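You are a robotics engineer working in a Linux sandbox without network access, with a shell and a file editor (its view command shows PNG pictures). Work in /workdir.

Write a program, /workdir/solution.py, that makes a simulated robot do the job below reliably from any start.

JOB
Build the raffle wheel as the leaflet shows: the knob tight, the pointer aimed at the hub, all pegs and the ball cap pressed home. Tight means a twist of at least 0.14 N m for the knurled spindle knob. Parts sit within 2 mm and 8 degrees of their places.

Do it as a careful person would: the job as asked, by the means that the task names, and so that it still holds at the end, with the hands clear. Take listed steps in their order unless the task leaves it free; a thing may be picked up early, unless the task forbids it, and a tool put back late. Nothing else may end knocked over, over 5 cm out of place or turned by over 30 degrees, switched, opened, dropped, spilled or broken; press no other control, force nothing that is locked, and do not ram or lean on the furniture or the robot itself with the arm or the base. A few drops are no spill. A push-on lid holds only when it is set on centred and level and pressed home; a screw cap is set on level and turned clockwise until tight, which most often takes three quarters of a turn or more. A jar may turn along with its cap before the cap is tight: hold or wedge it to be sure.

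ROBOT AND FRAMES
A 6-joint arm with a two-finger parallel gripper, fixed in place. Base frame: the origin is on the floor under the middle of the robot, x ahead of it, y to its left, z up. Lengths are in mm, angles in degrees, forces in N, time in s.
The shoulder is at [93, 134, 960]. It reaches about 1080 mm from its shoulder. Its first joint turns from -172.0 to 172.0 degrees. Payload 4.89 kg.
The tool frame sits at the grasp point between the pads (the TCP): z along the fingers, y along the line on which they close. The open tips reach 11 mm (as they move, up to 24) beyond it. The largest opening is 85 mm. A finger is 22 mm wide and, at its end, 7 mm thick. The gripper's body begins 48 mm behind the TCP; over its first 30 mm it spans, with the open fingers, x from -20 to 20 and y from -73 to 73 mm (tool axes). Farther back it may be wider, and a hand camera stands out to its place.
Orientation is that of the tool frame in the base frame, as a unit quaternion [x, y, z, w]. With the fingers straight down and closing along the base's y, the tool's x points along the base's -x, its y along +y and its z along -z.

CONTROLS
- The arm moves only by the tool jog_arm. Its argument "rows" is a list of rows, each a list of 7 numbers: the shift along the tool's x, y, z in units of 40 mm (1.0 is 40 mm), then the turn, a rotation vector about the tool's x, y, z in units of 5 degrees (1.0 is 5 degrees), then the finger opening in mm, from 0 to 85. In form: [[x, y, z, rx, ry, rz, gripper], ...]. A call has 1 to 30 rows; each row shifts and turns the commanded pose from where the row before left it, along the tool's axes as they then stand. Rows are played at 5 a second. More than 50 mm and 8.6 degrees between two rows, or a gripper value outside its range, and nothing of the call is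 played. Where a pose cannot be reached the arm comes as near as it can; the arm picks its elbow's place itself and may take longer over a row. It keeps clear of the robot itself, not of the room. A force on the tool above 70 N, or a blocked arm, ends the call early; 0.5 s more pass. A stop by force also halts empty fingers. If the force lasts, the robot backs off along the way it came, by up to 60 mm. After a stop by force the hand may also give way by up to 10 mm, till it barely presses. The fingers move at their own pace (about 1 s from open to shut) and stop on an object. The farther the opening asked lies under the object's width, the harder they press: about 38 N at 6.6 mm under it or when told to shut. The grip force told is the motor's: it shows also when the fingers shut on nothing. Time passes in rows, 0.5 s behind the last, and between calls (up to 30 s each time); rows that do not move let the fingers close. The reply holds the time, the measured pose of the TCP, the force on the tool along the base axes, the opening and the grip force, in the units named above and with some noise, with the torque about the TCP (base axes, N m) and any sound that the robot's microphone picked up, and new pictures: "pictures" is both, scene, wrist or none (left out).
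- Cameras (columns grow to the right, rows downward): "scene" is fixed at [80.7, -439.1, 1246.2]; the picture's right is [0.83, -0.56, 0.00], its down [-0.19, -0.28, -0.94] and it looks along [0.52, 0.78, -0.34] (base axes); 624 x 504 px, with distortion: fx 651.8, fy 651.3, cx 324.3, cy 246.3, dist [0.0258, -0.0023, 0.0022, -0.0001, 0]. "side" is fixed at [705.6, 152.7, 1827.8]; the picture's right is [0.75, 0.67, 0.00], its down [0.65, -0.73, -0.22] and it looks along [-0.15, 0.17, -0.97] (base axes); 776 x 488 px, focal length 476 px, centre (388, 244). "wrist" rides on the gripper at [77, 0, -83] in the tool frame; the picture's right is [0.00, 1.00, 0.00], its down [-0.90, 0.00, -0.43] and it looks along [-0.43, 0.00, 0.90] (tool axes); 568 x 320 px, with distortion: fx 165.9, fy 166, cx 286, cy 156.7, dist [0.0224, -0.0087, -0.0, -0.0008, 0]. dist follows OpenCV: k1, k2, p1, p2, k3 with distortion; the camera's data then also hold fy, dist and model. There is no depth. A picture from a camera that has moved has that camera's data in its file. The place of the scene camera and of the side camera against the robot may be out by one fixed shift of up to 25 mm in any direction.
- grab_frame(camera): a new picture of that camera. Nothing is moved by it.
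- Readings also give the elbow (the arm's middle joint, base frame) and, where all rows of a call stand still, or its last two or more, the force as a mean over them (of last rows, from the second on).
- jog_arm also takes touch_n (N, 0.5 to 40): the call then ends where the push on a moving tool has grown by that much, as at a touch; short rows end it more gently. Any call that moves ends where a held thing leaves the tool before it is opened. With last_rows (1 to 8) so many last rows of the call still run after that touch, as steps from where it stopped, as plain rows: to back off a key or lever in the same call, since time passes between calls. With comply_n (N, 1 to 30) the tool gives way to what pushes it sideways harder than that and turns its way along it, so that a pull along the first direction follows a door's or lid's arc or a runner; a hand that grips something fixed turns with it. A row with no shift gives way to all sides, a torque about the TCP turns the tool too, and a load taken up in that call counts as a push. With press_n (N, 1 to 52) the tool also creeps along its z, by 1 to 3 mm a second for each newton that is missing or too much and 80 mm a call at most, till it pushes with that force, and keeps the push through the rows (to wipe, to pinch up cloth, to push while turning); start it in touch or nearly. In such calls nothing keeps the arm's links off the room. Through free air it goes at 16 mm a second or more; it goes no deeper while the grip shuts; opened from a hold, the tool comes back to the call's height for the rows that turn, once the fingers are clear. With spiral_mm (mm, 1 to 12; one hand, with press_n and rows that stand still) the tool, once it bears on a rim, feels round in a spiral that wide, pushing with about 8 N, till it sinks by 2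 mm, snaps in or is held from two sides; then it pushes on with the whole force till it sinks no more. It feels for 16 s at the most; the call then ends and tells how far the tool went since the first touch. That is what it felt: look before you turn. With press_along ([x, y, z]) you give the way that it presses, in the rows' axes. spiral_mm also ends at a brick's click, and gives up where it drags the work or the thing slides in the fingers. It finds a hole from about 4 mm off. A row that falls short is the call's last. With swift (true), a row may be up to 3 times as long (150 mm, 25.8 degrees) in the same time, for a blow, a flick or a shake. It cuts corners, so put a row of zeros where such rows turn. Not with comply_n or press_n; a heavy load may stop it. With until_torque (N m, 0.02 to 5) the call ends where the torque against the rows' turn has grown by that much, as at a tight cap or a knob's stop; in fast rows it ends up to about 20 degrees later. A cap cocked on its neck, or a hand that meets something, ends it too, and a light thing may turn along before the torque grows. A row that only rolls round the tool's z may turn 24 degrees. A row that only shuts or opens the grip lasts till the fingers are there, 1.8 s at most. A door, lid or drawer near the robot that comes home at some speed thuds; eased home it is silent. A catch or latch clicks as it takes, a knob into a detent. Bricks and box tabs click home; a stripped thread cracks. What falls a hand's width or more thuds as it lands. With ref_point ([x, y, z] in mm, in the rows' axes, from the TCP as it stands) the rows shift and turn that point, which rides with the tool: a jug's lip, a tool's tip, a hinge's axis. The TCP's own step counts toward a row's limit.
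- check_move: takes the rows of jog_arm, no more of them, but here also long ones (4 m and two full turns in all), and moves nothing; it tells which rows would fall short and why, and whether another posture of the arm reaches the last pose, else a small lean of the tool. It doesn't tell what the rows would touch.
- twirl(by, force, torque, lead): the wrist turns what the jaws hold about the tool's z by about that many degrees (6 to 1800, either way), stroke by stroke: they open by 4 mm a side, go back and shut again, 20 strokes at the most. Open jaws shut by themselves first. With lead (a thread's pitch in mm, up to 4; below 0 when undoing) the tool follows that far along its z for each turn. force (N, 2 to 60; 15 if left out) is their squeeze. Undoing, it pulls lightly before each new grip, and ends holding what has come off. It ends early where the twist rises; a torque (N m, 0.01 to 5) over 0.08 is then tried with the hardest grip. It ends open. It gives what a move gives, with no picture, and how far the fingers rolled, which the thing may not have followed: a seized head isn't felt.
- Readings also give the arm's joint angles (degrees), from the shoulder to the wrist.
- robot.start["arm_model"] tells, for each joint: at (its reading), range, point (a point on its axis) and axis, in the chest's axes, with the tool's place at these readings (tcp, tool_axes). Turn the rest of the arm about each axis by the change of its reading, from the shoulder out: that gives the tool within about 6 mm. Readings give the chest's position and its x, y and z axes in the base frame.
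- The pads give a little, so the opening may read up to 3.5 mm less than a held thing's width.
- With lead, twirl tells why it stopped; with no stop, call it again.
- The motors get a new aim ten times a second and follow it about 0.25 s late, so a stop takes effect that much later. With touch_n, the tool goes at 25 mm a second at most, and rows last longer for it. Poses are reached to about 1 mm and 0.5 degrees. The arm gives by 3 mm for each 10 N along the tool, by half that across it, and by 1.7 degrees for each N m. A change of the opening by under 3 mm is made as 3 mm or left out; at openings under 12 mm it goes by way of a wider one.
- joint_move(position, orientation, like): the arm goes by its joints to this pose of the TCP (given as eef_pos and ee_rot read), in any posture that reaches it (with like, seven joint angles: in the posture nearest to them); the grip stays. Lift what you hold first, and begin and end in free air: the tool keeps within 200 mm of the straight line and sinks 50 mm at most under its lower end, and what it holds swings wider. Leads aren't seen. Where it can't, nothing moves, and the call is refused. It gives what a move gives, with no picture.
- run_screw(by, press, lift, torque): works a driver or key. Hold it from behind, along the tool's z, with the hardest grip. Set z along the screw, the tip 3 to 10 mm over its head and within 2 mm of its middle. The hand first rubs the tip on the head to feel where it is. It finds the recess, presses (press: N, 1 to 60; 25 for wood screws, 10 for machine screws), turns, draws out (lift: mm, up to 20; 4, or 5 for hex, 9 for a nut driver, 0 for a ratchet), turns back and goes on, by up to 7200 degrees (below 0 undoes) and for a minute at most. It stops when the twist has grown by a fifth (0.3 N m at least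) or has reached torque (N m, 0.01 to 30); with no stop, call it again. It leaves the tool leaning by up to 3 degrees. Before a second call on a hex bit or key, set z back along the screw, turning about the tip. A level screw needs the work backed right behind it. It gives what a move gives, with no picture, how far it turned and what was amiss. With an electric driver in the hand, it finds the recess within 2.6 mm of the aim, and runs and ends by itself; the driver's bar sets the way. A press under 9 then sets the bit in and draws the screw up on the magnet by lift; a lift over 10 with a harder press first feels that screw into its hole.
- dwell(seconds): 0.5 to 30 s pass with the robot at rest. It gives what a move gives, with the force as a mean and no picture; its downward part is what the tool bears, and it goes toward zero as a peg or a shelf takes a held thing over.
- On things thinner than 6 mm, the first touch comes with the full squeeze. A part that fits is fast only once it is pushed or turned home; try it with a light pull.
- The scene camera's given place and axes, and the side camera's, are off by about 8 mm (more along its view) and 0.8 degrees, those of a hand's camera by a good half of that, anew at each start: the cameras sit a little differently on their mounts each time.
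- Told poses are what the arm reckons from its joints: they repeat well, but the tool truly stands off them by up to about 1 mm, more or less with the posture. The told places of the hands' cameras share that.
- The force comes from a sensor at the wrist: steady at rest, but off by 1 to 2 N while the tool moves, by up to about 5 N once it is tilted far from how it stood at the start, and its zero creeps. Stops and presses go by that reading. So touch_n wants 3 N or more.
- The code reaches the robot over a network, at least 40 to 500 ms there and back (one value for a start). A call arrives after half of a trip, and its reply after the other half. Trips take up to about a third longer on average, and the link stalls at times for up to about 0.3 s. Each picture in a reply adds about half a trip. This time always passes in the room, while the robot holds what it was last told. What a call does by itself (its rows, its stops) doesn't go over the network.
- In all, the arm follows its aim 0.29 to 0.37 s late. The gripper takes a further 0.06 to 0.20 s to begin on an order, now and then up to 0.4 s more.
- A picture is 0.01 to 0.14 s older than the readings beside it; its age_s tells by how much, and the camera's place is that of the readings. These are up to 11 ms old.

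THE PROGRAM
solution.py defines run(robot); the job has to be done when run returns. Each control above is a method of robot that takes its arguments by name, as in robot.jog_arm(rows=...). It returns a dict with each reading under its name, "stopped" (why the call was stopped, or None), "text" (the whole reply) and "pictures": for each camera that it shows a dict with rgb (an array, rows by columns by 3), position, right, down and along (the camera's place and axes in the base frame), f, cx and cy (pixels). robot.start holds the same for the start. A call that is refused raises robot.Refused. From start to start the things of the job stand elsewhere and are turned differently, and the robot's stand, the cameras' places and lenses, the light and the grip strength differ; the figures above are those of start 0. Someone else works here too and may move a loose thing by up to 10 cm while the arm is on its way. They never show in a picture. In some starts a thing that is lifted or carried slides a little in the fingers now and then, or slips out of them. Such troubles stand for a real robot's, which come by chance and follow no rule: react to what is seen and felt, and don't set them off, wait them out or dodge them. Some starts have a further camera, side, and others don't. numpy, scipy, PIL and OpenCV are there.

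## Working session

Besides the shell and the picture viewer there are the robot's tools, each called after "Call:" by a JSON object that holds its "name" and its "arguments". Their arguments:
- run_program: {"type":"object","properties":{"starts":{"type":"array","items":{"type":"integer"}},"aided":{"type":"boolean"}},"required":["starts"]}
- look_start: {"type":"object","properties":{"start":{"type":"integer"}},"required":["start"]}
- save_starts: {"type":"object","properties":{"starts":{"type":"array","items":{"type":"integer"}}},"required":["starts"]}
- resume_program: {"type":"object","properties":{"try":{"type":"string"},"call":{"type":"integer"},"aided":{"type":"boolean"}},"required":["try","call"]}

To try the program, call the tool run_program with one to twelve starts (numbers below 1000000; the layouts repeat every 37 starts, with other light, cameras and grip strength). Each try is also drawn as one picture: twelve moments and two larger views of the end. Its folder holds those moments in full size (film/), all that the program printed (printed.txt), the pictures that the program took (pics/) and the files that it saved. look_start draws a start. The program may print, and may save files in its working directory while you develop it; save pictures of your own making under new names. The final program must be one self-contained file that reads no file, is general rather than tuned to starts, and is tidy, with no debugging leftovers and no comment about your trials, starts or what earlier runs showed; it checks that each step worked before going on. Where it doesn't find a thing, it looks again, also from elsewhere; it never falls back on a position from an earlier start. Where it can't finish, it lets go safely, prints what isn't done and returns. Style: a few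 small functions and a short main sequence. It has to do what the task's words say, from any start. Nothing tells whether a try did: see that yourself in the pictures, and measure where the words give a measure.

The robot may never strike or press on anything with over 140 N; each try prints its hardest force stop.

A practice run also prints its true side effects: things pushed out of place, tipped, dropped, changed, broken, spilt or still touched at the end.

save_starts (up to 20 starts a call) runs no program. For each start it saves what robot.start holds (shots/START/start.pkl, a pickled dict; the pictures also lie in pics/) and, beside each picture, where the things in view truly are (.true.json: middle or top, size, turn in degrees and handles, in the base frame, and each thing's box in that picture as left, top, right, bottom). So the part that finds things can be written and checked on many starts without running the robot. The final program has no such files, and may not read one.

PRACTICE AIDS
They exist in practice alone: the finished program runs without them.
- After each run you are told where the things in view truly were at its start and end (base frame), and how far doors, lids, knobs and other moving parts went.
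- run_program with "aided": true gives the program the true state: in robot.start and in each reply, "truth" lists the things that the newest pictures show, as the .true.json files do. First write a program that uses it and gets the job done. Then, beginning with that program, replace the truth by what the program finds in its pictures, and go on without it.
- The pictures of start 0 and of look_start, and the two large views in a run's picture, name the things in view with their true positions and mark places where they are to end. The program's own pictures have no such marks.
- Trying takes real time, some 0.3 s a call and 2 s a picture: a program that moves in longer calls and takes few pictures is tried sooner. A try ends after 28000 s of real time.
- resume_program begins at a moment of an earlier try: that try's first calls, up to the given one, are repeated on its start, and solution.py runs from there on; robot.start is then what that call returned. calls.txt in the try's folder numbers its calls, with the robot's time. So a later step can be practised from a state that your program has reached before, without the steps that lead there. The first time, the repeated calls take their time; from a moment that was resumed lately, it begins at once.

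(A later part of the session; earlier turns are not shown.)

Call:
{"name": "run_program", "arguments": {"starts": [355,356,357,359,361,363,364,365,366,367,368,369], "aided": true}}

```text
start 355: the program ran to its end; ended at 1518 s after 813 calls; force stops 0; side effects: none; picture: runs/038_start355/film.png
truly, at the start (base frame, mm): raffle wheel base middle [459.0, 433.0, 790.0], turned -1.0 degrees; brass thrust collar middle [655.0, 285.0, 755.0], turned 139.0 degrees; number wheel middle [122.0, 385.0, 766.0], turned 32.0 degrees; blue fibre washer middle [845.0, 389.0, 752.0], turned 111.0 degrees; green pillar middle [525.0, 259.0, 765.0], turned -136.0 degrees; brass pointer middle [785.0, 326.0, 755.0], turned -151.0 degrees; knurled spindle knob middle [862.0, 276.0, 760.0], turned -161.0 degrees; wheel peg middle [659.0, 341.0, 756.0], turned 118.0 degrees; wheel peg middle [717.0, 459.0, 772.0], turned 0.0 degrees; wheel peg middle [763.0, 459.0, 772.0], turned 0.0 degrees; wheel peg middle [891.0, 455.0, 756.0], turned -8.0 degrees; wheel peg middle [671.0, 505.0, 772.0], turned 0.0 degrees; wheel peg middle [717.0, 505.0, 772.0], turned 0.0 degrees; wheel peg middle [763.0, 505.0, 772.0], turned 0.0 degrees; wheel peg middle [924.0, 361.0, 756.0], turned 5.0 degrees; wheel peg middle [671.0, 551.0, 772.0], turned 0.0 degrees
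truly, at the end (base frame, mm): raffle wheel base middle [458.0, 433.0, 790.0], turned -1.0 degrees; brass thrust collar middle [433.0, 433.0, 776.0], turned 164.0 degrees; number wheel middle [433.0, 433.0, 797.0], turned 32.0 degrees; blue fibre washer middle [433.0, 433.0, 815.0], turned 148.0 degrees; green pillar middle [583.0, 432.0, 786.0], turned 179.0 degrees; brass pointer middle [572.0, 432.0, 806.0], turned -1.0 degrees; knurled spindle knob middle [433.0, 433.0, 829.0], turned 178.0 degrees; wheel peg middle [455.0, 529.0, 801.0], turned -172.0 degrees; wheel peg middle [412.0, 338.0, 801.0], turned -13.0 degrees; wheel peg middle [405.0, 527.0, 801.0], turned 2.0 degrees; wheel peg middle [462.0, 340.0, 801.0], turned -18.0 degrees; wheel peg middle [527.0, 462.0, 801.0], turned -13.0 degrees; wheel peg middle [362.0, 500.0, 801.0], turned 32.0 degrees; wheel peg middle [500.0, 505.0, 801.0], turned 2.0 degrees; wheel peg middle [367.0, 361.0, 801.0], turned 119.0 degrees; wheel peg middle [529.0, 411.0, 801.0], turned -28.0 degrees
The raffle wheel is built.
cpu 84

start 356: the program ran to its end; ended at 1936 s after 1059 calls; force stops 0; side effects: none; picture: runs/038_start356/film.png
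truly, at the start (base frame, mm): raffle wheel base middle [400.0, 440.0, 790.0], turned 0.0 degrees; brass thrust collar middle [734.0, 321.0, 755.0], turned -49.0 degrees; number wheel middle [58.0, 410.0, 766.0], turned 25.0 degrees; blue fibre washer middle [559.0, 269.0, 752.0], turned 91.0 degrees; green pillar middle [836.0, 528.0, 765.0], turned -39.0 degrees; brass pointer middle [652.0, 315.0, 755.0], turned -24.0 degrees; knurled spindle knob middle [674.0, 245.0, 760.0], turned 35.0 degrees; wheel peg middle [691.0, 393.0, 756.0], turned -2.0 degrees; wheel peg middle [667.0, 459.0, 772.0], turned 0.0 degrees; wheel peg middle [713.0, 459.0, 772.0], turned 0.0 degrees; wheel peg middle [746.0, 379.0, 756.0], turned 174.0 degrees; wheel peg middle [621.0, 505.0, 772.0], turned 0.0 degrees; wheel peg middle [667.0, 505.0, 772.0], turned 0.0 degrees; wheel peg middle [713.0, 505.0, 772.0], turned 0.0 degrees; wheel peg middle [759.0, 505.0, 772.0], turned 0.0 degrees; wheel peg middle [621.0, 551.0, 772.0], turned 0.0 degrees
truly, at the end (base frame, mm): raffle wheel base middle [401.0, 440.0, 790.0], turned 0.0 degrees; brass thrust collar middle [376.0, 440.0, 776.0], turned 15.0 degrees; number wheel middle [376.0, 440.0, 797.0], turned 29.0 degrees; blue fibre washer middle [376.0, 440.0, 815.0], turned 119.0 degrees; green pillar middle [526.0, 441.0, 786.0], turned 0.0 degrees; brass pointer middle [514.0, 440.0, 806.0], turned 0.0 degrees; knurled spindle knob middle [376.0, 440.0, 829.0], turned 56.0 degrees; wheel peg middle [305.0, 372.0, 801.0], turned -49.0 degrees; wheel peg middle [404.0, 534.0, 801.0], turned -32.0 degrees; wheel peg middle [308.0, 511.0, 801.0], turned -1.0 degrees; wheel peg middle [282.0, 468.0, 801.0], turned 134.0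 degrees; wheel peg middle [444.0, 370.0, 802.0], turned -32.0 degrees; wheel peg middle [349.0, 346.0, 801.0], turned -15.0 degrees; wheel peg middle [470.0, 413.0, 801.0], turned -46.0 degrees; wheel peg middle [281.0, 417.0, 801.0], turned -15.0 degrees; wheel peg middle [353.0, 535.0, 801.0], turned -1.0 degrees
Setback: there is no free way for the arm
Setback: there is no free way for the arm
Setback: there is no free way for the arm
The raffle wheel is built.
cpu 152

start 357: the program ran to its end; ended at 1447 s after 806 calls; force stops 0; side effects: none; picture: runs/038_start357/film.png
truly, at the start (base frame, mm): raffle wheel base middle [402.0, 448.0, 790.0], turned -179.0 degrees; brass thrust collar middle [671.0, 493.0, 755.0], turned 122.0 degrees; number wheel middle [75.0, 500.0, 766.0], turned 29.0 degrees; blue fibre washer middle [808.0, 420.0, 752.0], turned -3.0 degrees; green pillar middle [430.0, 645.0, 765.0], turned -24.0 degrees; brass pointer middle [608.0, 429.0, 755.0], turned -29.0 degrees; knurled spindle knob middle [706.0, 417.0, 760.0], turned 34.0 degrees; wheel peg middle [621.0, 559.0, 772.0], turned 0.0 degrees; wheel peg middle [667.0, 559.0, 772.0], turned 0.0 degrees; wheel peg middle [713.0, 559.0, 772.0], turned 0.0 degrees; wheel peg middle [827.0, 505.0, 756.0], turned 56.0 degrees; wheel peg middle [557.0, 611.0, 756.0], turned -88.0 degrees; wheel peg middle [667.0, 605.0, 772.0], turned 0.0 degrees; wheel peg middle [713.0, 605.0, 772.0], turned 0.0 degrees; wheel peg middle [759.0, 605.0, 772.0], turned 0.0 degrees; wheel peg middle [621.0, 651.0, 772.0], turned 0.0 degrees
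truly, at the end (base frame, mm): raffle wheel base middle [402.0, 448.0, 790.0], turned -179.0 degrees; brass thrust collar middle [427.0, 449.0, 776.0], turned 157.0 degrees; number wheel middle [428.0, 449.0, 797.0], turned -1.0 degrees; blue fibre washer middle [427.0, 448.0, 815.0], turned -15.0 degrees; green pillar middle [277.0, 445.0, 786.0], turned 1.0 degrees; brass pointer middle [288.0, 446.0, 806.0], turned -179.0 degrees; knurled spindle knob middle [427.0, 448.0, 829.0], turned 33.0 degrees; wheel peg middle [498.0, 517.0, 801.0], turned -1.0 degrees; wheel peg middle [523.0, 472.0, 801.0], turned -17.0 degrees; wheel peg middle [333.0, 425.0, 801.0], turned -45.0 degrees; wheel peg middle [357.0, 380.0, 801.0], turned 120.0 degrees; wheel peg middle [455.0, 543.0, 801.0], turned -15.0 degrees; wheel peg middle [401.0, 354.0, 801.0], turned -47.0 degrees; wheel peg middle [496.0, 378.0, 801.0], turned -47.0 degrees; wheel peg middle [404.0, 544.0, 801.0], turned -16.0 degrees; wheel peg middle [522.0, 422.0, 801.0], turned -32.0 degrees
Setback: the pictures of the wheel do not agree
The raffle wheel is built.
cpu 114

start 359: the program ran to its end; ended at 1276 s after 789 calls; force stops 0; side effects: none; picture: runs/038_start359/film.png
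truly, at the start (base frame, mm): raffle wheel base middle [382.0, 457.0, 790.0], turned -175.0 degrees; brass thrust collar middle [586.0, 377.0, 755.0], turned 135.0 degrees; number wheel middle [29.0, 507.0, 766.0], turned -122.0 degrees; blue fibre washer middle [822.0, 451.0, 752.0], turned 16.0 degrees; green pillar middle [741.0, 482.0, 765.0], turned 179.0 degrees; brass pointer middle [698.0, 419.0, 755.0], turned -20.0 degrees; knurled spindle knob middle [695.0, 344.0, 760.0], turned -144.0 degrees; wheel peg middle [588.0, 523.0, 756.0], turned -134.0 degrees; wheel peg middle [667.0, 559.0, 772.0], turned 0.0 degrees; wheel peg middle [713.0, 559.0, 772.0], turned 0.0 degrees; wheel peg middle [678.0, 470.0, 756.0], turned 22.0 degrees; wheel peg middle [452.0, 635.0, 756.0], turned -71.0 degrees; wheel peg middle [667.0, 605.0, 772.0], turned 0.0 degrees; wheel peg middle [713.0, 605.0, 772.0], turned 0.0 degrees; wheel peg middle [827.0, 636.0, 756.0], turned 155.0 degrees; wheel peg middle [621.0, 651.0, 772.0], turned 0.0 degrees
truly, at the end (base frame, mm): raffle wheel base middle [381.0, 457.0, 790.0], turned -175.0 degrees; brass thrust collar middle [407.0, 460.0, 776.0], turned 171.0 degrees; number wheel middle [406.0, 460.0, 797.0], turned 156.0 degrees; blue fibre washer middle [406.0, 459.0, 815.0], turned 22.0 degrees; green pillar middle [257.0, 446.0, 786.0], turned -85.0 degrees; brass pointer middle [268.0, 447.0, 806.0], turned -174.0 degrees; knurled spindle knob middle [406.0, 460.0, 829.0], turned -111.0 degrees; wheel peg middle [503.0, 445.0, 801.0], turned 169.0 degrees; wheel peg middle [498.0, 495.0, 801.0], turned 22.0 degrees; wheel peg middle [371.0, 551.0, 801.0], turned 6.0 degrees; wheel peg middle [330.0, 521.0,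 801.0], turned 146.0 degrees; wheel peg middle [483.0, 398.0, 801.0], turned -24.0 degrees; wheel peg middle [468.0, 536.0, 801.0], turned 7.0 degrees; wheel peg middle [310.0, 474.0, 801.0], turned 51.0 degrees; wheel peg middle [392.0, 363.0, 801.0], turned -10.0 degrees; wheel peg middle [442.0, 368.0, 801.0], turned -24.0 degrees
The raffle wheel is built.
cpu 94

start 361: the program ran to its end; ended at 1796 s after 1217 calls; force stops 0; side effects: none; picture: runs/038_start361/film.png
truly, at the start (base frame, mm): raffle wheel base middle [596.0, 197.0, 790.0], turned -47.0 degrees; brass thrust collar middle [992.0, -158.0, 755.0], turned 149.0 degrees; number wheel middle [366.0, 420.0, 766.0], turned -43.0 degrees; blue fibre washer middle [689.0, -67.0, 752.0], turned 159.0 degrees; green pillar middle [607.0, -55.0, 765.0], turned 106.0 degrees; brass pointer middle [756.0, -107.0, 755.0], turned 165.0 degrees; knurled spindle knob middle [728.0, -189.0, 760.0], turned -88.0 degrees; wheel peg middle [685.0, 31.0, 756.0], turned 44.0 degrees; wheel peg middle [756.0, 30.0, 756.0], turned 52.0 degrees; wheel peg middle [796.0, -52.0, 756.0], turned -19.0 degrees; wheel peg middle [858.0, -191.0, 756.0], turned 7.0 degrees; wheel peg middle [768.0, 92.0, 756.0], turned -7.0 degrees; wheel peg middle [864.0, 62.0, 772.0], turned -45.0 degrees; wheel peg middle [897.0, 30.0, 772.0], turned -45.0 degrees; wheel peg middle [929.0, -3.0, 772.0], turned -45.0 degrees; wheel peg middle [833.0, 149.0, 756.0], turned 6.0 degrees
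truly, at the end (base frame, mm): raffle wheel base middle [546.0, 216.0, 790.0], turned -46.0 degrees; brass thrust collar middle [529.0, 234.0, 776.0], turned 147.0 degrees; number wheel middle [529.0, 234.0, 797.0], turned -76.0 degrees; blue fibre washer middle [529.0, 234.0, 815.0], turned -141.0 degrees; green pillar middle [632.0, 125.0, 786.0], turned 134.0 degrees; brass pointer middle [624.0, 134.0, 806.0], turned -46.0 degrees; knurled spindle knob middle [529.0, 234.0, 829.0], turned -77.0 degrees; wheel peg middle [482.0, 320.0, 801.0], turned 106.0 degrees; wheel peg middle [478.0, 151.0, 802.0], turned -34.0 degrees; wheel peg middle [576.0, 148.0, 801.0], turned -119.0 degrees; wheel peg middle [532.0, 332.0, 800.0], turned 118.0 degrees; wheel peg middle [527.0, 136.0, 801.0], turned -76.0 degrees; wheel peg middle [445.0, 285.0, 801.0], turned 14.0 degrees; wheel peg middle [443.0, 187.0, 801.0], turned 74.0 degrees; wheel peg middle [627.0, 232.0, 801.0], turned 13.0 degrees; wheel peg middle [431.0, 237.0, 802.0], turned -78.0 degrees
Setback: the peg did not go home
The raffle wheel is built.
cpu 127

start 363: the program ran to its end; ended at 1706 s after 925 calls; force stops 0; side effects: none; picture: runs/038_start363/film.png
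truly, at the start (base frame, mm): raffle wheel base middle [350.0, 540.0, 790.0], turned 0.0 degrees; brass thrust collar middle [829.0, 396.0, 755.0], turned -120.0 degrees; number wheel middle [-22.0, 547.0, 766.0], turned -90.0 degrees; blue fibre washer middle [557.0, 471.0, 752.0], turned -42.0 degrees; green pillar middle [563.0, 377.0, 765.0], turned -143.0 degrees; brass pointer middle [692.0, 481.0, 755.0], turned 98.0 degrees; knurled spindle knob middle [745.0, 489.0, 760.0], turned 2.0 degrees; wheel peg middle [571.0, 559.0, 772.0], turned 0.0 degrees; wheel peg middle [617.0, 559.0, 772.0], turned 0.0 degrees; wheel peg middle [663.0, 559.0, 772.0], turned 0.0 degrees; wheel peg middle [618.0, 437.0, 756.0], turned 75.0 degrees; wheel peg middle [532.0, 591.0, 756.0], turned 14.0 degrees; wheel peg middle [617.0, 605.0, 772.0], turned 0.0 degrees; wheel peg middle [663.0, 605.0, 772.0], turned 0.0 degrees; wheel peg middle [709.0, 605.0, 772.0], turned 0.0 degrees; wheel peg middle [533.0, 623.0, 756.0], turned 124.0 degrees
truly, at the end (base frame, mm): raffle wheel base middle [350.0, 540.0, 790.0], turned 0.0 degrees; brass thrust collar middle [325.0, 540.0, 776.0], turned -60.0 degrees; number wheel middle [325.0, 540.0, 797.0], turned -91.0 degrees; blue fibre washer middle [325.0, 540.0, 815.0], turned -105.0 degrees; green pillar middle [474.0, 540.0, 786.0], turned -90.0 degrees; brass pointer middle [463.0, 540.0, 806.0], turned 0.0 degrees; knurled spindle knob middle [325.0, 540.0, 829.0], turned 18.0 degrees; wheel peg middle [393.0, 469.0, 801.0], turned -2.0 degrees; wheel peg middle [257.0, 611.0, 801.0], turned 14.0 degrees; wheel peg middle [419.0, 513.0, 801.0], turned 29.0 degrees; wheel peg middle [298.0, 446.0, 801.0], turned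 136.0 degrees; wheel peg middle [352.0, 634.0, 801.0], turned -16.0 degrees; wheel peg middle [420.0, 563.0, 801.0], turned 27.0 degrees; wheel peg middle [348.0, 445.0, 801.0], turned 44.0 degrees; wheel peg middle [396.0, 608.0, 801.0], turned -1.0 degrees; wheel peg middle [254.0, 472.0, 801.0], turned 163.0 degrees
Setback: there was no room to grip the peg
Setback: there was no room to grip the peg
The raffle wheel is built.
cpu 222

start 364: the program ran to its end; ended at 1590 s after 869 calls; force stops 0; side effects: none; picture: runs/038_start364/film.png
truly, at the start (base frame, mm): raffle wheel base middle [339.0, 337.0, 790.0], turned 177.0 degrees; brass thrust collar middle [576.0, 254.0, 755.0], turned 45.0 degrees; number wheel middle [-73.0, 373.0, 766.0], turned 103.0 degrees; blue fibre washer middle [754.0, 282.0, 752.0], turned -6.0 degrees; green pillar middle [545.0, 330.0, 765.0], turned 72.0 degrees; brass pointer middle [675.0, 390.0, 755.0], turned 166.0 degrees; knurled spindle knob middle [656.0, 283.0, 760.0], turned 5.0 degrees; wheel peg middle [466.0, 520.0, 756.0], turned -99.0 degrees; wheel peg middle [617.0, 459.0, 772.0], turned 0.0 degrees; wheel peg middle [663.0, 459.0, 772.0], turned 0.0 degrees; wheel peg middle [709.0, 459.0, 772.0], turned 0.0 degrees; wheel peg middle [571.0, 505.0, 772.0], turned 0.0 degrees; wheel peg middle [617.0, 505.0, 772.0], turned 0.0 degrees; wheel peg middle [663.0, 505.0, 772.0], turned 0.0 degrees; wheel peg middle [764.0, 411.0, 756.0], turned 20.0 degrees; wheel peg middle [571.0, 551.0, 772.0], turned 0.0 degrees
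truly, at the end (base frame, mm): raffle wheel base middle [338.0, 337.0, 790.0], turned 178.0 degrees; brass thrust collar middle [363.0, 336.0, 776.0], turned 87.0 degrees; number wheel middle [363.0, 336.0, 797.0], turned 27.0 degrees; blue fibre washer middle [363.0, 336.0, 815.0], turned 70.0 degrees; green pillar middle [214.0, 342.0, 786.0], turned 87.0 degrees; brass pointer middle [225.0, 342.0, 806.0], turned 178.0 degrees; knurled spindle knob middle [363.0, 336.0, 829.0], turned 161.0 degrees; wheel peg middle [436.0, 401.0, 801.0], turned -1.0 degrees; wheel peg middle [333.0, 243.0, 802.0], turned -48.0 degrees; wheel peg middle [270.0, 366.0, 801.0], turned -3.0 degrees; wheel peg middle [343.0, 432.0, 801.0], turned -18.0 degrees; wheel peg middle [384.0, 240.0, 801.0], turned -49.0 degrees; wheel peg middle [459.0, 356.0, 801.0], turned -48.0 degrees; wheel peg middle [393.0, 429.0, 801.0], turned 26.0 degrees; wheel peg middle [429.0, 263.0, 801.0], turned -77.0 degrees; wheel peg middle [298.0, 409.0, 801.0], turned 57.0 degrees
Setback: stopped in row 4: the held thing left the tool; the commanded pose is now the measured one
Setback: the knob is not where it was
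The raffle wheel is built.
cpu 181

start 365: the program ran to its end; ended at 1708 s after 991 calls; force stops 0; side effects: none; picture: runs/038_start365/film.png
truly, at the start (base frame, mm): raffle wheel base middle [700.0, -134.0, 790.0], turned -135.0 degrees; brass thrust collar middle [531.0, -19.0, 755.0], turned -54.0 degrees; number wheel middle [927.0, 151.0, 766.0], turned -148.0 degrees; blue fibre washer middle [462.0, -80.0, 752.0], turned -138.0 degrees; green pillar middle [446.0, -526.0, 765.0], turned -138.0 degrees; brass pointer middle [486.0, -225.0, 755.0], turned 84.0 degrees; knurled spindle knob middle [356.0, -285.0, 760.0], turned 110.0 degrees; wheel peg middle [565.0, -274.0, 756.0], turned 51.0 degrees; wheel peg middle [525.0, -337.0, 772.0], turned -135.0 degrees; wheel peg middle [385.0, -324.0, 756.0], turned 70.0 degrees; wheel peg middle [380.0, -392.0, 756.0], turned 157.0 degrees; wheel peg middle [593.0, -292.0, 756.0], turned 105.0 degrees; wheel peg middle [557.0, -369.0, 772.0], turned -135.0 degrees; wheel peg middle [525.0, -402.0, 772.0], turned -135.0 degrees; wheel peg middle [492.0, -434.0, 772.0], turned -135.0 degrees; wheel peg middle [622.0, -369.0, 772.0], turned -135.0 degrees
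truly, at the end (base frame, mm): raffle wheel base middle [700.0, -135.0, 790.0], turned -135.0 degrees; brass thrust collar middle [717.0, -118.0, 776.0], turned -60.0 degrees; number wheel middle [717.0, -117.0, 797.0], turned -165.0 degrees; blue fibre washer middle [717.0, -117.0, 815.0], turned -109.0 degrees; green pillar middle [611.0, -224.0, 786.0], turned -135.0 degrees; brass pointer middle [620.0, -215.0, 806.0], turned -135.0 degrees; knurled spindle knob middle [717.0, -117.0, 829.0], turned 149.0 degrees; wheel peg middle [632.0, -166.0, 801.0], turned 155.0 degrees; wheel peg middle [619.0, -117.0, 801.0], turned -105.0 degrees; wheel peg middle [668.0, -33.0, 801.0], turned 121.0 degrees; wheel peg middle [632.0, -68.0, 801.0], turned -127.0 degrees; wheel peg middle [766.0, -202.0, 801.0], turned -164.0 degrees; wheel peg middle [802.0, -68.0, 800.0], turned -91.0 degrees; wheel peg middle [815.0, -117.0, 801.0], turned -106.0 degrees; wheel peg middle [717.0, -20.0, 801.0], turned -134.0 degrees; wheel peg middle [802.0, -166.0, 801.0], turned -105.0 degrees
Setback: the collar is not where it was
The raffle wheel is built.
cpu 129

start 366: the program ran to its end; ended at 1535 s after 863 calls; force stops 0; side effects: none; picture: runs/038_start366/film.png
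truly, at the start (base frame, mm): raffle wheel base middle [621.0, -139.0, 790.0], turned 179.0 degrees; brass thrust collar middle [544.0, -402.0, 755.0], turned -150.0 degrees; number wheel middle [643.0, 178.0, 766.0], turned -109.0 degrees; blue fibre washer middle [654.0, -561.0, 752.0], turned -100.0 degrees; green pillar middle [486.0, -479.0, 765.0], turned -34.0 degrees; brass pointer middle [625.0, -384.0, 755.0], turned -113.0 degrees; knurled spindle knob middle [584.0, -319.0, 760.0], turned 70.0 degrees; wheel peg middle [709.0, -321.0, 772.0], turned -90.0 degrees; wheel peg middle [709.0, -367.0, 772.0], turned -90.0 degrees; wheel peg middle [709.0, -413.0, 772.0], turned -90.0 degrees; wheel peg middle [644.0, -481.0, 756.0], turned -108.0 degrees; wheel peg middle [755.0, -321.0, 772.0], turned -90.0 degrees; wheel peg middle [755.0, -367.0, 772.0], turned -90.0 degrees; wheel peg middle [755.0, -413.0, 772.0], turned -90.0 degrees; wheel peg middle [732.0, -594.0, 756.0], turned 64.0 degrees; wheel peg middle [801.0, -321.0, 772.0], turned -90.0 degrees
truly, at the end (base frame, mm): raffle wheel base middle [622.0, -139.0, 790.0], turned 179.0 degrees; brass thrust collar middle [647.0, -139.0, 776.0], turned -167.0 degrees; number wheel middle [647.0, -139.0, 797.0], turned -120.0 degrees; blue fibre washer middle [647.0, -139.0, 815.0], turned -29.0 degrees; green pillar middle [496.0, -136.0, 786.0], turned -2.0 degrees; brass pointer middle [508.0, -136.0, 806.0], turned 178.0 degrees; knurled spindle knob middle [647.0, -139.0, 829.0], turned 70.0 degrees; wheel peg middle [741.0, -165.0, 801.0], turned -91.0 degrees; wheel peg middle [672.0, -234.0, 801.0], turned -90.0 degrees; wheel peg middle [622.0, -45.0, 801.0], turned -104.0 degrees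; wheel peg middle [577.0, -209.0, 801.0], turned -59.0 degrees; wheel peg middle [716.0, -70.0, 801.0], turned -90.0 degrees; wheel peg middle [741.0, -114.0, 801.0], turned -75.0 degrees; wheel peg middle [578.0, -70.0, 801.0], turned -105.0 degrees; wheel peg middle [552.0, -114.0, 802.0], turned 134.0 degrees; wheel peg middle [552.0, -165.0, 801.0], turned -105.0 degrees
Setback: stopped in row 5: the held thing left the tool; the commanded pose is now the measured one
The raffle wheel is built.
cpu 117

start 367: the program ran to its end; ended at 1338 s after 699 calls; force stops 0; side effects: none; picture: runs/038_start367/film.png
truly, at the start (base frame, mm): raffle wheel base middle [400.0, 490.0, 790.0], turned 0.0 degrees; brass thrust collar middle [851.0, 323.0, 755.0], turned -125.0 degrees; number wheel middle [42.0, 456.0, 766.0], turned 33.0 degrees; blue fibre washer middle [840.0, 465.0, 752.0], turned 135.0 degrees; green pillar middle [342.0, 322.0, 765.0], turned 51.0 degrees; brass pointer middle [633.0, 331.0, 755.0], turned 90.0 degrees; knurled spindle knob middle [753.0, 366.0, 760.0], turned -176.0 degrees; wheel peg middle [621.0, 509.0, 772.0], turned 0.0 degrees; wheel peg middle [668.0, 421.0, 756.0], turned -35.0 degrees; wheel peg middle [741.0, 432.0, 756.0], turned 143.0 degrees; wheel peg middle [762.0, 467.0, 756.0], turned 7.0 degrees; wheel peg middle [621.0, 555.0, 772.0], turned 0.0 degrees; wheel peg middle [667.0, 555.0, 772.0], turned 0.0 degrees; wheel peg middle [713.0, 555.0, 772.0], turned 0.0 degrees; wheel peg middle [818.0, 529.0, 756.0], turned -89.0 degrees; wheel peg middle [621.0, 601.0, 772.0], turned 0.0 degrees
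truly, at the end (base frame, mm): raffle wheel base middle [400.0, 490.0, 790.0], turned 0.0 degrees; brass thrust collar middle [375.0, 490.0, 776.0], turned -77.0 degrees; number wheel middle [376.0, 490.0, 797.0], turned 32.0 degrees; blue fibre washer middle [376.0, 490.0, 815.0], turned 152.0 degrees; green pillar middle [525.0, 489.0, 786.0], turned 0.0 degrees; brass pointer middle [513.0, 489.0, 806.0], turned 0.0 degrees; knurled spindle knob middle [375.0, 490.0, 829.0], turned -113.0 degrees; wheel peg middle [308.0, 418.0, 802.0], turned 1.0 degrees; wheel peg middle [404.0, 396.0, 801.0], turned -32.0 degrees; wheel peg middle [443.0, 561.0, 801.0], turned 136.0 degrees; wheel peg middle [282.0, 462.0, 801.0], turned -11.0 degrees; wheel peg middle [347.0, 583.0, 801.0], turned 17.0 degrees; wheel peg middle [304.0, 557.0, 801.0], turned 47.0 degrees; wheel peg middle [398.0, 585.0, 801.0], turned 31.0 degrees; wheel peg middle [471.0, 467.0, 801.0], turned -56.0 degrees; wheel peg middle [280.0, 512.0, 801.0], turned 46.0 degrees
Setback: no peg was found
The raffle wheel is built.
cpu 88

start 368: the program ran to its end; ended at 1627 s after 870 calls; force stops 0; side effects: none; picture: runs/038_start368/film.png
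truly, at the start (base frame, mm): raffle wheel base middle [500.0, 440.0, 790.0], turned 0.0 degrees; brass thrust collar middle [939.0, 285.0, 755.0], turned 16.0 degrees; number wheel middle [114.0, 378.0, 766.0], turned 105.0 degrees; blue fibre washer middle [484.0, 257.0, 752.0], turned -71.0 degrees; green pillar middle [620.0, 253.0, 765.0], turned 141.0 degrees; brass pointer middle [848.0, 355.0, 755.0], turned 37.0 degrees; knurled spindle knob middle [797.0, 257.0, 760.0], turned -72.0 degrees; wheel peg middle [721.0, 459.0, 772.0], turned 0.0 degrees; wheel peg middle [784.0, 388.0, 756.0], turned -66.0 degrees; wheel peg middle [848.0, 414.0, 756.0], turned -93.0 degrees; wheel peg middle [962.0, 489.0, 756.0], turned 12.0 degrees; wheel peg middle [691.0, 533.0, 756.0], turned 91.0 degrees; wheel peg middle [767.0, 505.0, 772.0], turned 0.0 degrees; wheel peg middle [813.0, 505.0, 772.0], turned 0.0 degrees; wheel peg middle [977.0, 413.0, 756.0], turned 40.0 degrees; wheel peg middle [721.0, 551.0, 772.0], turned 0.0 degrees
truly, at the end (base frame, mm): raffle wheel base middle [415.0, 418.0, 790.0], turned 6.0 degrees; brass thrust collar middle [391.0, 416.0, 776.0], turned 93.0 degrees; number wheel middle [391.0, 416.0, 797.0], turned 68.0 degrees; blue fibre washer middle [391.0, 416.0, 815.0], turned 38.0 degrees; green pillar middle [540.0, 432.0, 786.0], turned -174.0 degrees; brass pointer middle [529.0, 430.0, 806.0], turned 6.0 degrees; knurled spindle knob middle [391.0, 416.0, 829.0], turned -62.0 degrees; wheel peg middle [429.0, 326.0, 801.0], turned 38.0 degrees; wheel peg middle [332.0, 338.0, 801.0], turned -38.0 degrees; wheel peg middle [469.0, 357.0, 801.0], turned 6.0 degrees; wheel peg middle [312.0, 475.0, 801.0], turned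 129.0 degrees; wheel peg middle [294.0, 428.0, 801.0], turned 129.0 degrees; wheel peg middle [450.0, 494.0, 801.0], turned -6.0 degrees; wheel peg middle [488.0, 404.0, 801.0], turned -22.0 degrees; wheel peg middle [352.0, 506.0, 801.0], turned 128.0 degrees; wheel peg middle [379.0, 319.0, 801.0], turned 53.0 degrees
Setback: the base is not where it was
The raffle wheel is built.
cpu 123

start 369: the program ran to its end; ended at 1397 s after 760 calls; force stops 0; side effects: none; picture: runs/038_start369/film.png
truly, at the start (base frame, mm): raffle wheel base middle [359.0, 389.0, 790.0], turned -164.0 degrees; brass thrust collar middle [690.0, 272.0, 755.0], turned 68.0 degrees; number wheel middle [14.0, 426.0, 766.0], turned -172.0 degrees; blue fibre washer middle [715.0, 392.0, 752.0], turned -26.0 degrees; green pillar middle [878.0, 384.0, 765.0], turned -49.0 degrees; brass pointer middle [635.0, 358.0, 755.0], turned -28.0 degrees; knurled spindle knob middle [751.0, 255.0, 760.0], turned 87.0 degrees; wheel peg middle [626.0, 457.0, 772.0], turned 0.0 degrees; wheel peg middle [672.0, 457.0, 772.0], turned 0.0 degrees; wheel peg middle [718.0, 457.0, 772.0], turned 0.0 degrees; wheel peg middle [706.0, 331.0, 756.0], turned 155.0 degrees; wheel peg middle [578.0, 509.0, 756.0], turned 98.0 degrees; wheel peg middle [673.0, 503.0, 772.0], turned 0.0 degrees; wheel peg middle [719.0, 503.0, 772.0], turned 0.0 degrees; wheel peg middle [873.0, 500.0, 756.0], turned -11.0 degrees; wheel peg middle [627.0, 549.0, 772.0], turned 0.0 degrees
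truly, at the end (base frame, mm): raffle wheel base middle [359.0, 389.0, 790.0], turned -164.0 degrees; brass thrust collar middle [383.0, 397.0, 776.0], turned 65.0 degrees; number wheel middle [383.0, 397.0, 797.0], turned 134.0 degrees; blue fibre washer middle [383.0, 397.0, 815.0], turned -86.0 degrees; green pillar middle [239.0, 354.0, 786.0], turned -73.0 degrees; brass pointer middle [250.0, 357.0, 806.0], turned -164.0 degrees; knurled spindle knob middle [383.0, 396.0, 829.0], turned 114.0 degrees; wheel peg middle [469.0, 444.0, 801.0], turned -16.0 degrees; wheel peg middle [335.0, 482.0, 801.0], turned -17.0 degrees; wheel peg middle [433.0, 481.0, 801.0], turned -1.0 degrees; wheel peg middle [385.0, 495.0, 802.0], turned 149.0 degrees; wheel peg middle [285.0, 398.0, 801.0], turned 75.0 degrees; wheel peg middle [481.0, 395.0, 801.0], turned -31.0 degrees; wheel peg middle [467.0, 346.0, 801.0], turned -81.0 degrees; wheel peg middle [297.0, 349.0, 801.0], turned 105.0 degrees; wheel peg middle [332.0, 313.0, 801.0], turned -31.0 degrees
The raffle wheel is built.
cpu 68
```

```bash
cd /workdir; ls; ls dev | head -80; grep NOWAY runs/038_start356/dbg.txt; cat dev/build.sh; wc -l src/* dev/src/* 2>/dev/null
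```

```text
dev
pics
runs
shots
solution.py
src
start0
__pycache__
a.png
at.py
b.png
build.sh
cal11.pkl
calls.py
collect.py
cramped.py
dry.py
dryjob.py
dv.py
e1.py
e2.py
e3.py
ed.py
ends.py
exam.py
final_037.py
fing.py
flip.py
hits.py
ins.py
ld.py
lib0.py
m1.png
m2.png
m3.png
map.py
mont.py
nudges.py
pegs.py
pillar.py
prior.py
prior2.py
probe.py
rec.py
replay.py
seq.py
slides.py
snaps.py
sol.py
src_018
src_018b
src_020
src_021
src_023
src_024
src_030
src_031
src_033
src_034
src_035
src_036
src_037
summ.py
t_cal.py
t_cal2.py
t_cal3.py
t_geo.py
t_geo2.py
t_ik.py
vis0.py
x0.py
x1.py
x19.py
x20.py
x21.py
x22.py
x25.py
x25b.py
x25c.py
x25d.py
x25e.py
x30.py
x32.py
x36.py
xres.py
[194 531] NOWAY [[0.8603, -0.1149, -0.4967, 762.2106], [-0.0995, -0.9934, 0.0575, 376.649], [-0.5, 0.0, -0.866, 848.7108], [0.0, 0.0, 0.0, 1.0]] 6 24 [ 27.5  20.2  79.6  99.7  90.  -79.8]
[297 725] NOWAY [[0.8598, -0.1193, -0.4964, 762.0438], [-0.1033, -0.9929, 0.0596, 376.8082], [-0.5, 0.0, -0.866, 848.7108], [0.0, 0.0, 0.0, 1.0]] 6 24 [ 12.6  20.3  79.7  99.9  90.1 -62.4]
[350 836] NOWAY [[0.8596, -0.1215, -0.4963, 762.1694], [-0.1053, -0.9926, 0.0608, 377.0662], [-0.5, -0.0, -0.866, 848.7108], [0.0, 0.0, 0.0, 1.0]] 6 24 [ 10.8  20.1  80.  100.1  90.3  -5.3]
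#!/bin/bash
# build.sh [final|extra files...]; lines with dbg are dropped from the final build
cd /workdir; cat src/*.py > dev/sol.py
if [ "$1" = final ]; then grep -v dbg dev/sol.py > solution.py; else cat dev/sol.py "$@" dev/rec.py > solution.py; fi
printf '\n\ndef dbg(*a): pass\ndbg_bench = dbg\n' >> dev/sol.py
   94 src/a_geo.py
  103 src/b_kit.py
  126 src/c_arm.py
  155 src/d_view.py
  165 src/e_spot.py
  174 src/f_bench.py
  268 src/g_survey.py
  166 src/h_plan.py
  368 src/i_handle.py
   35 src/j_main.py
 1654 total
```

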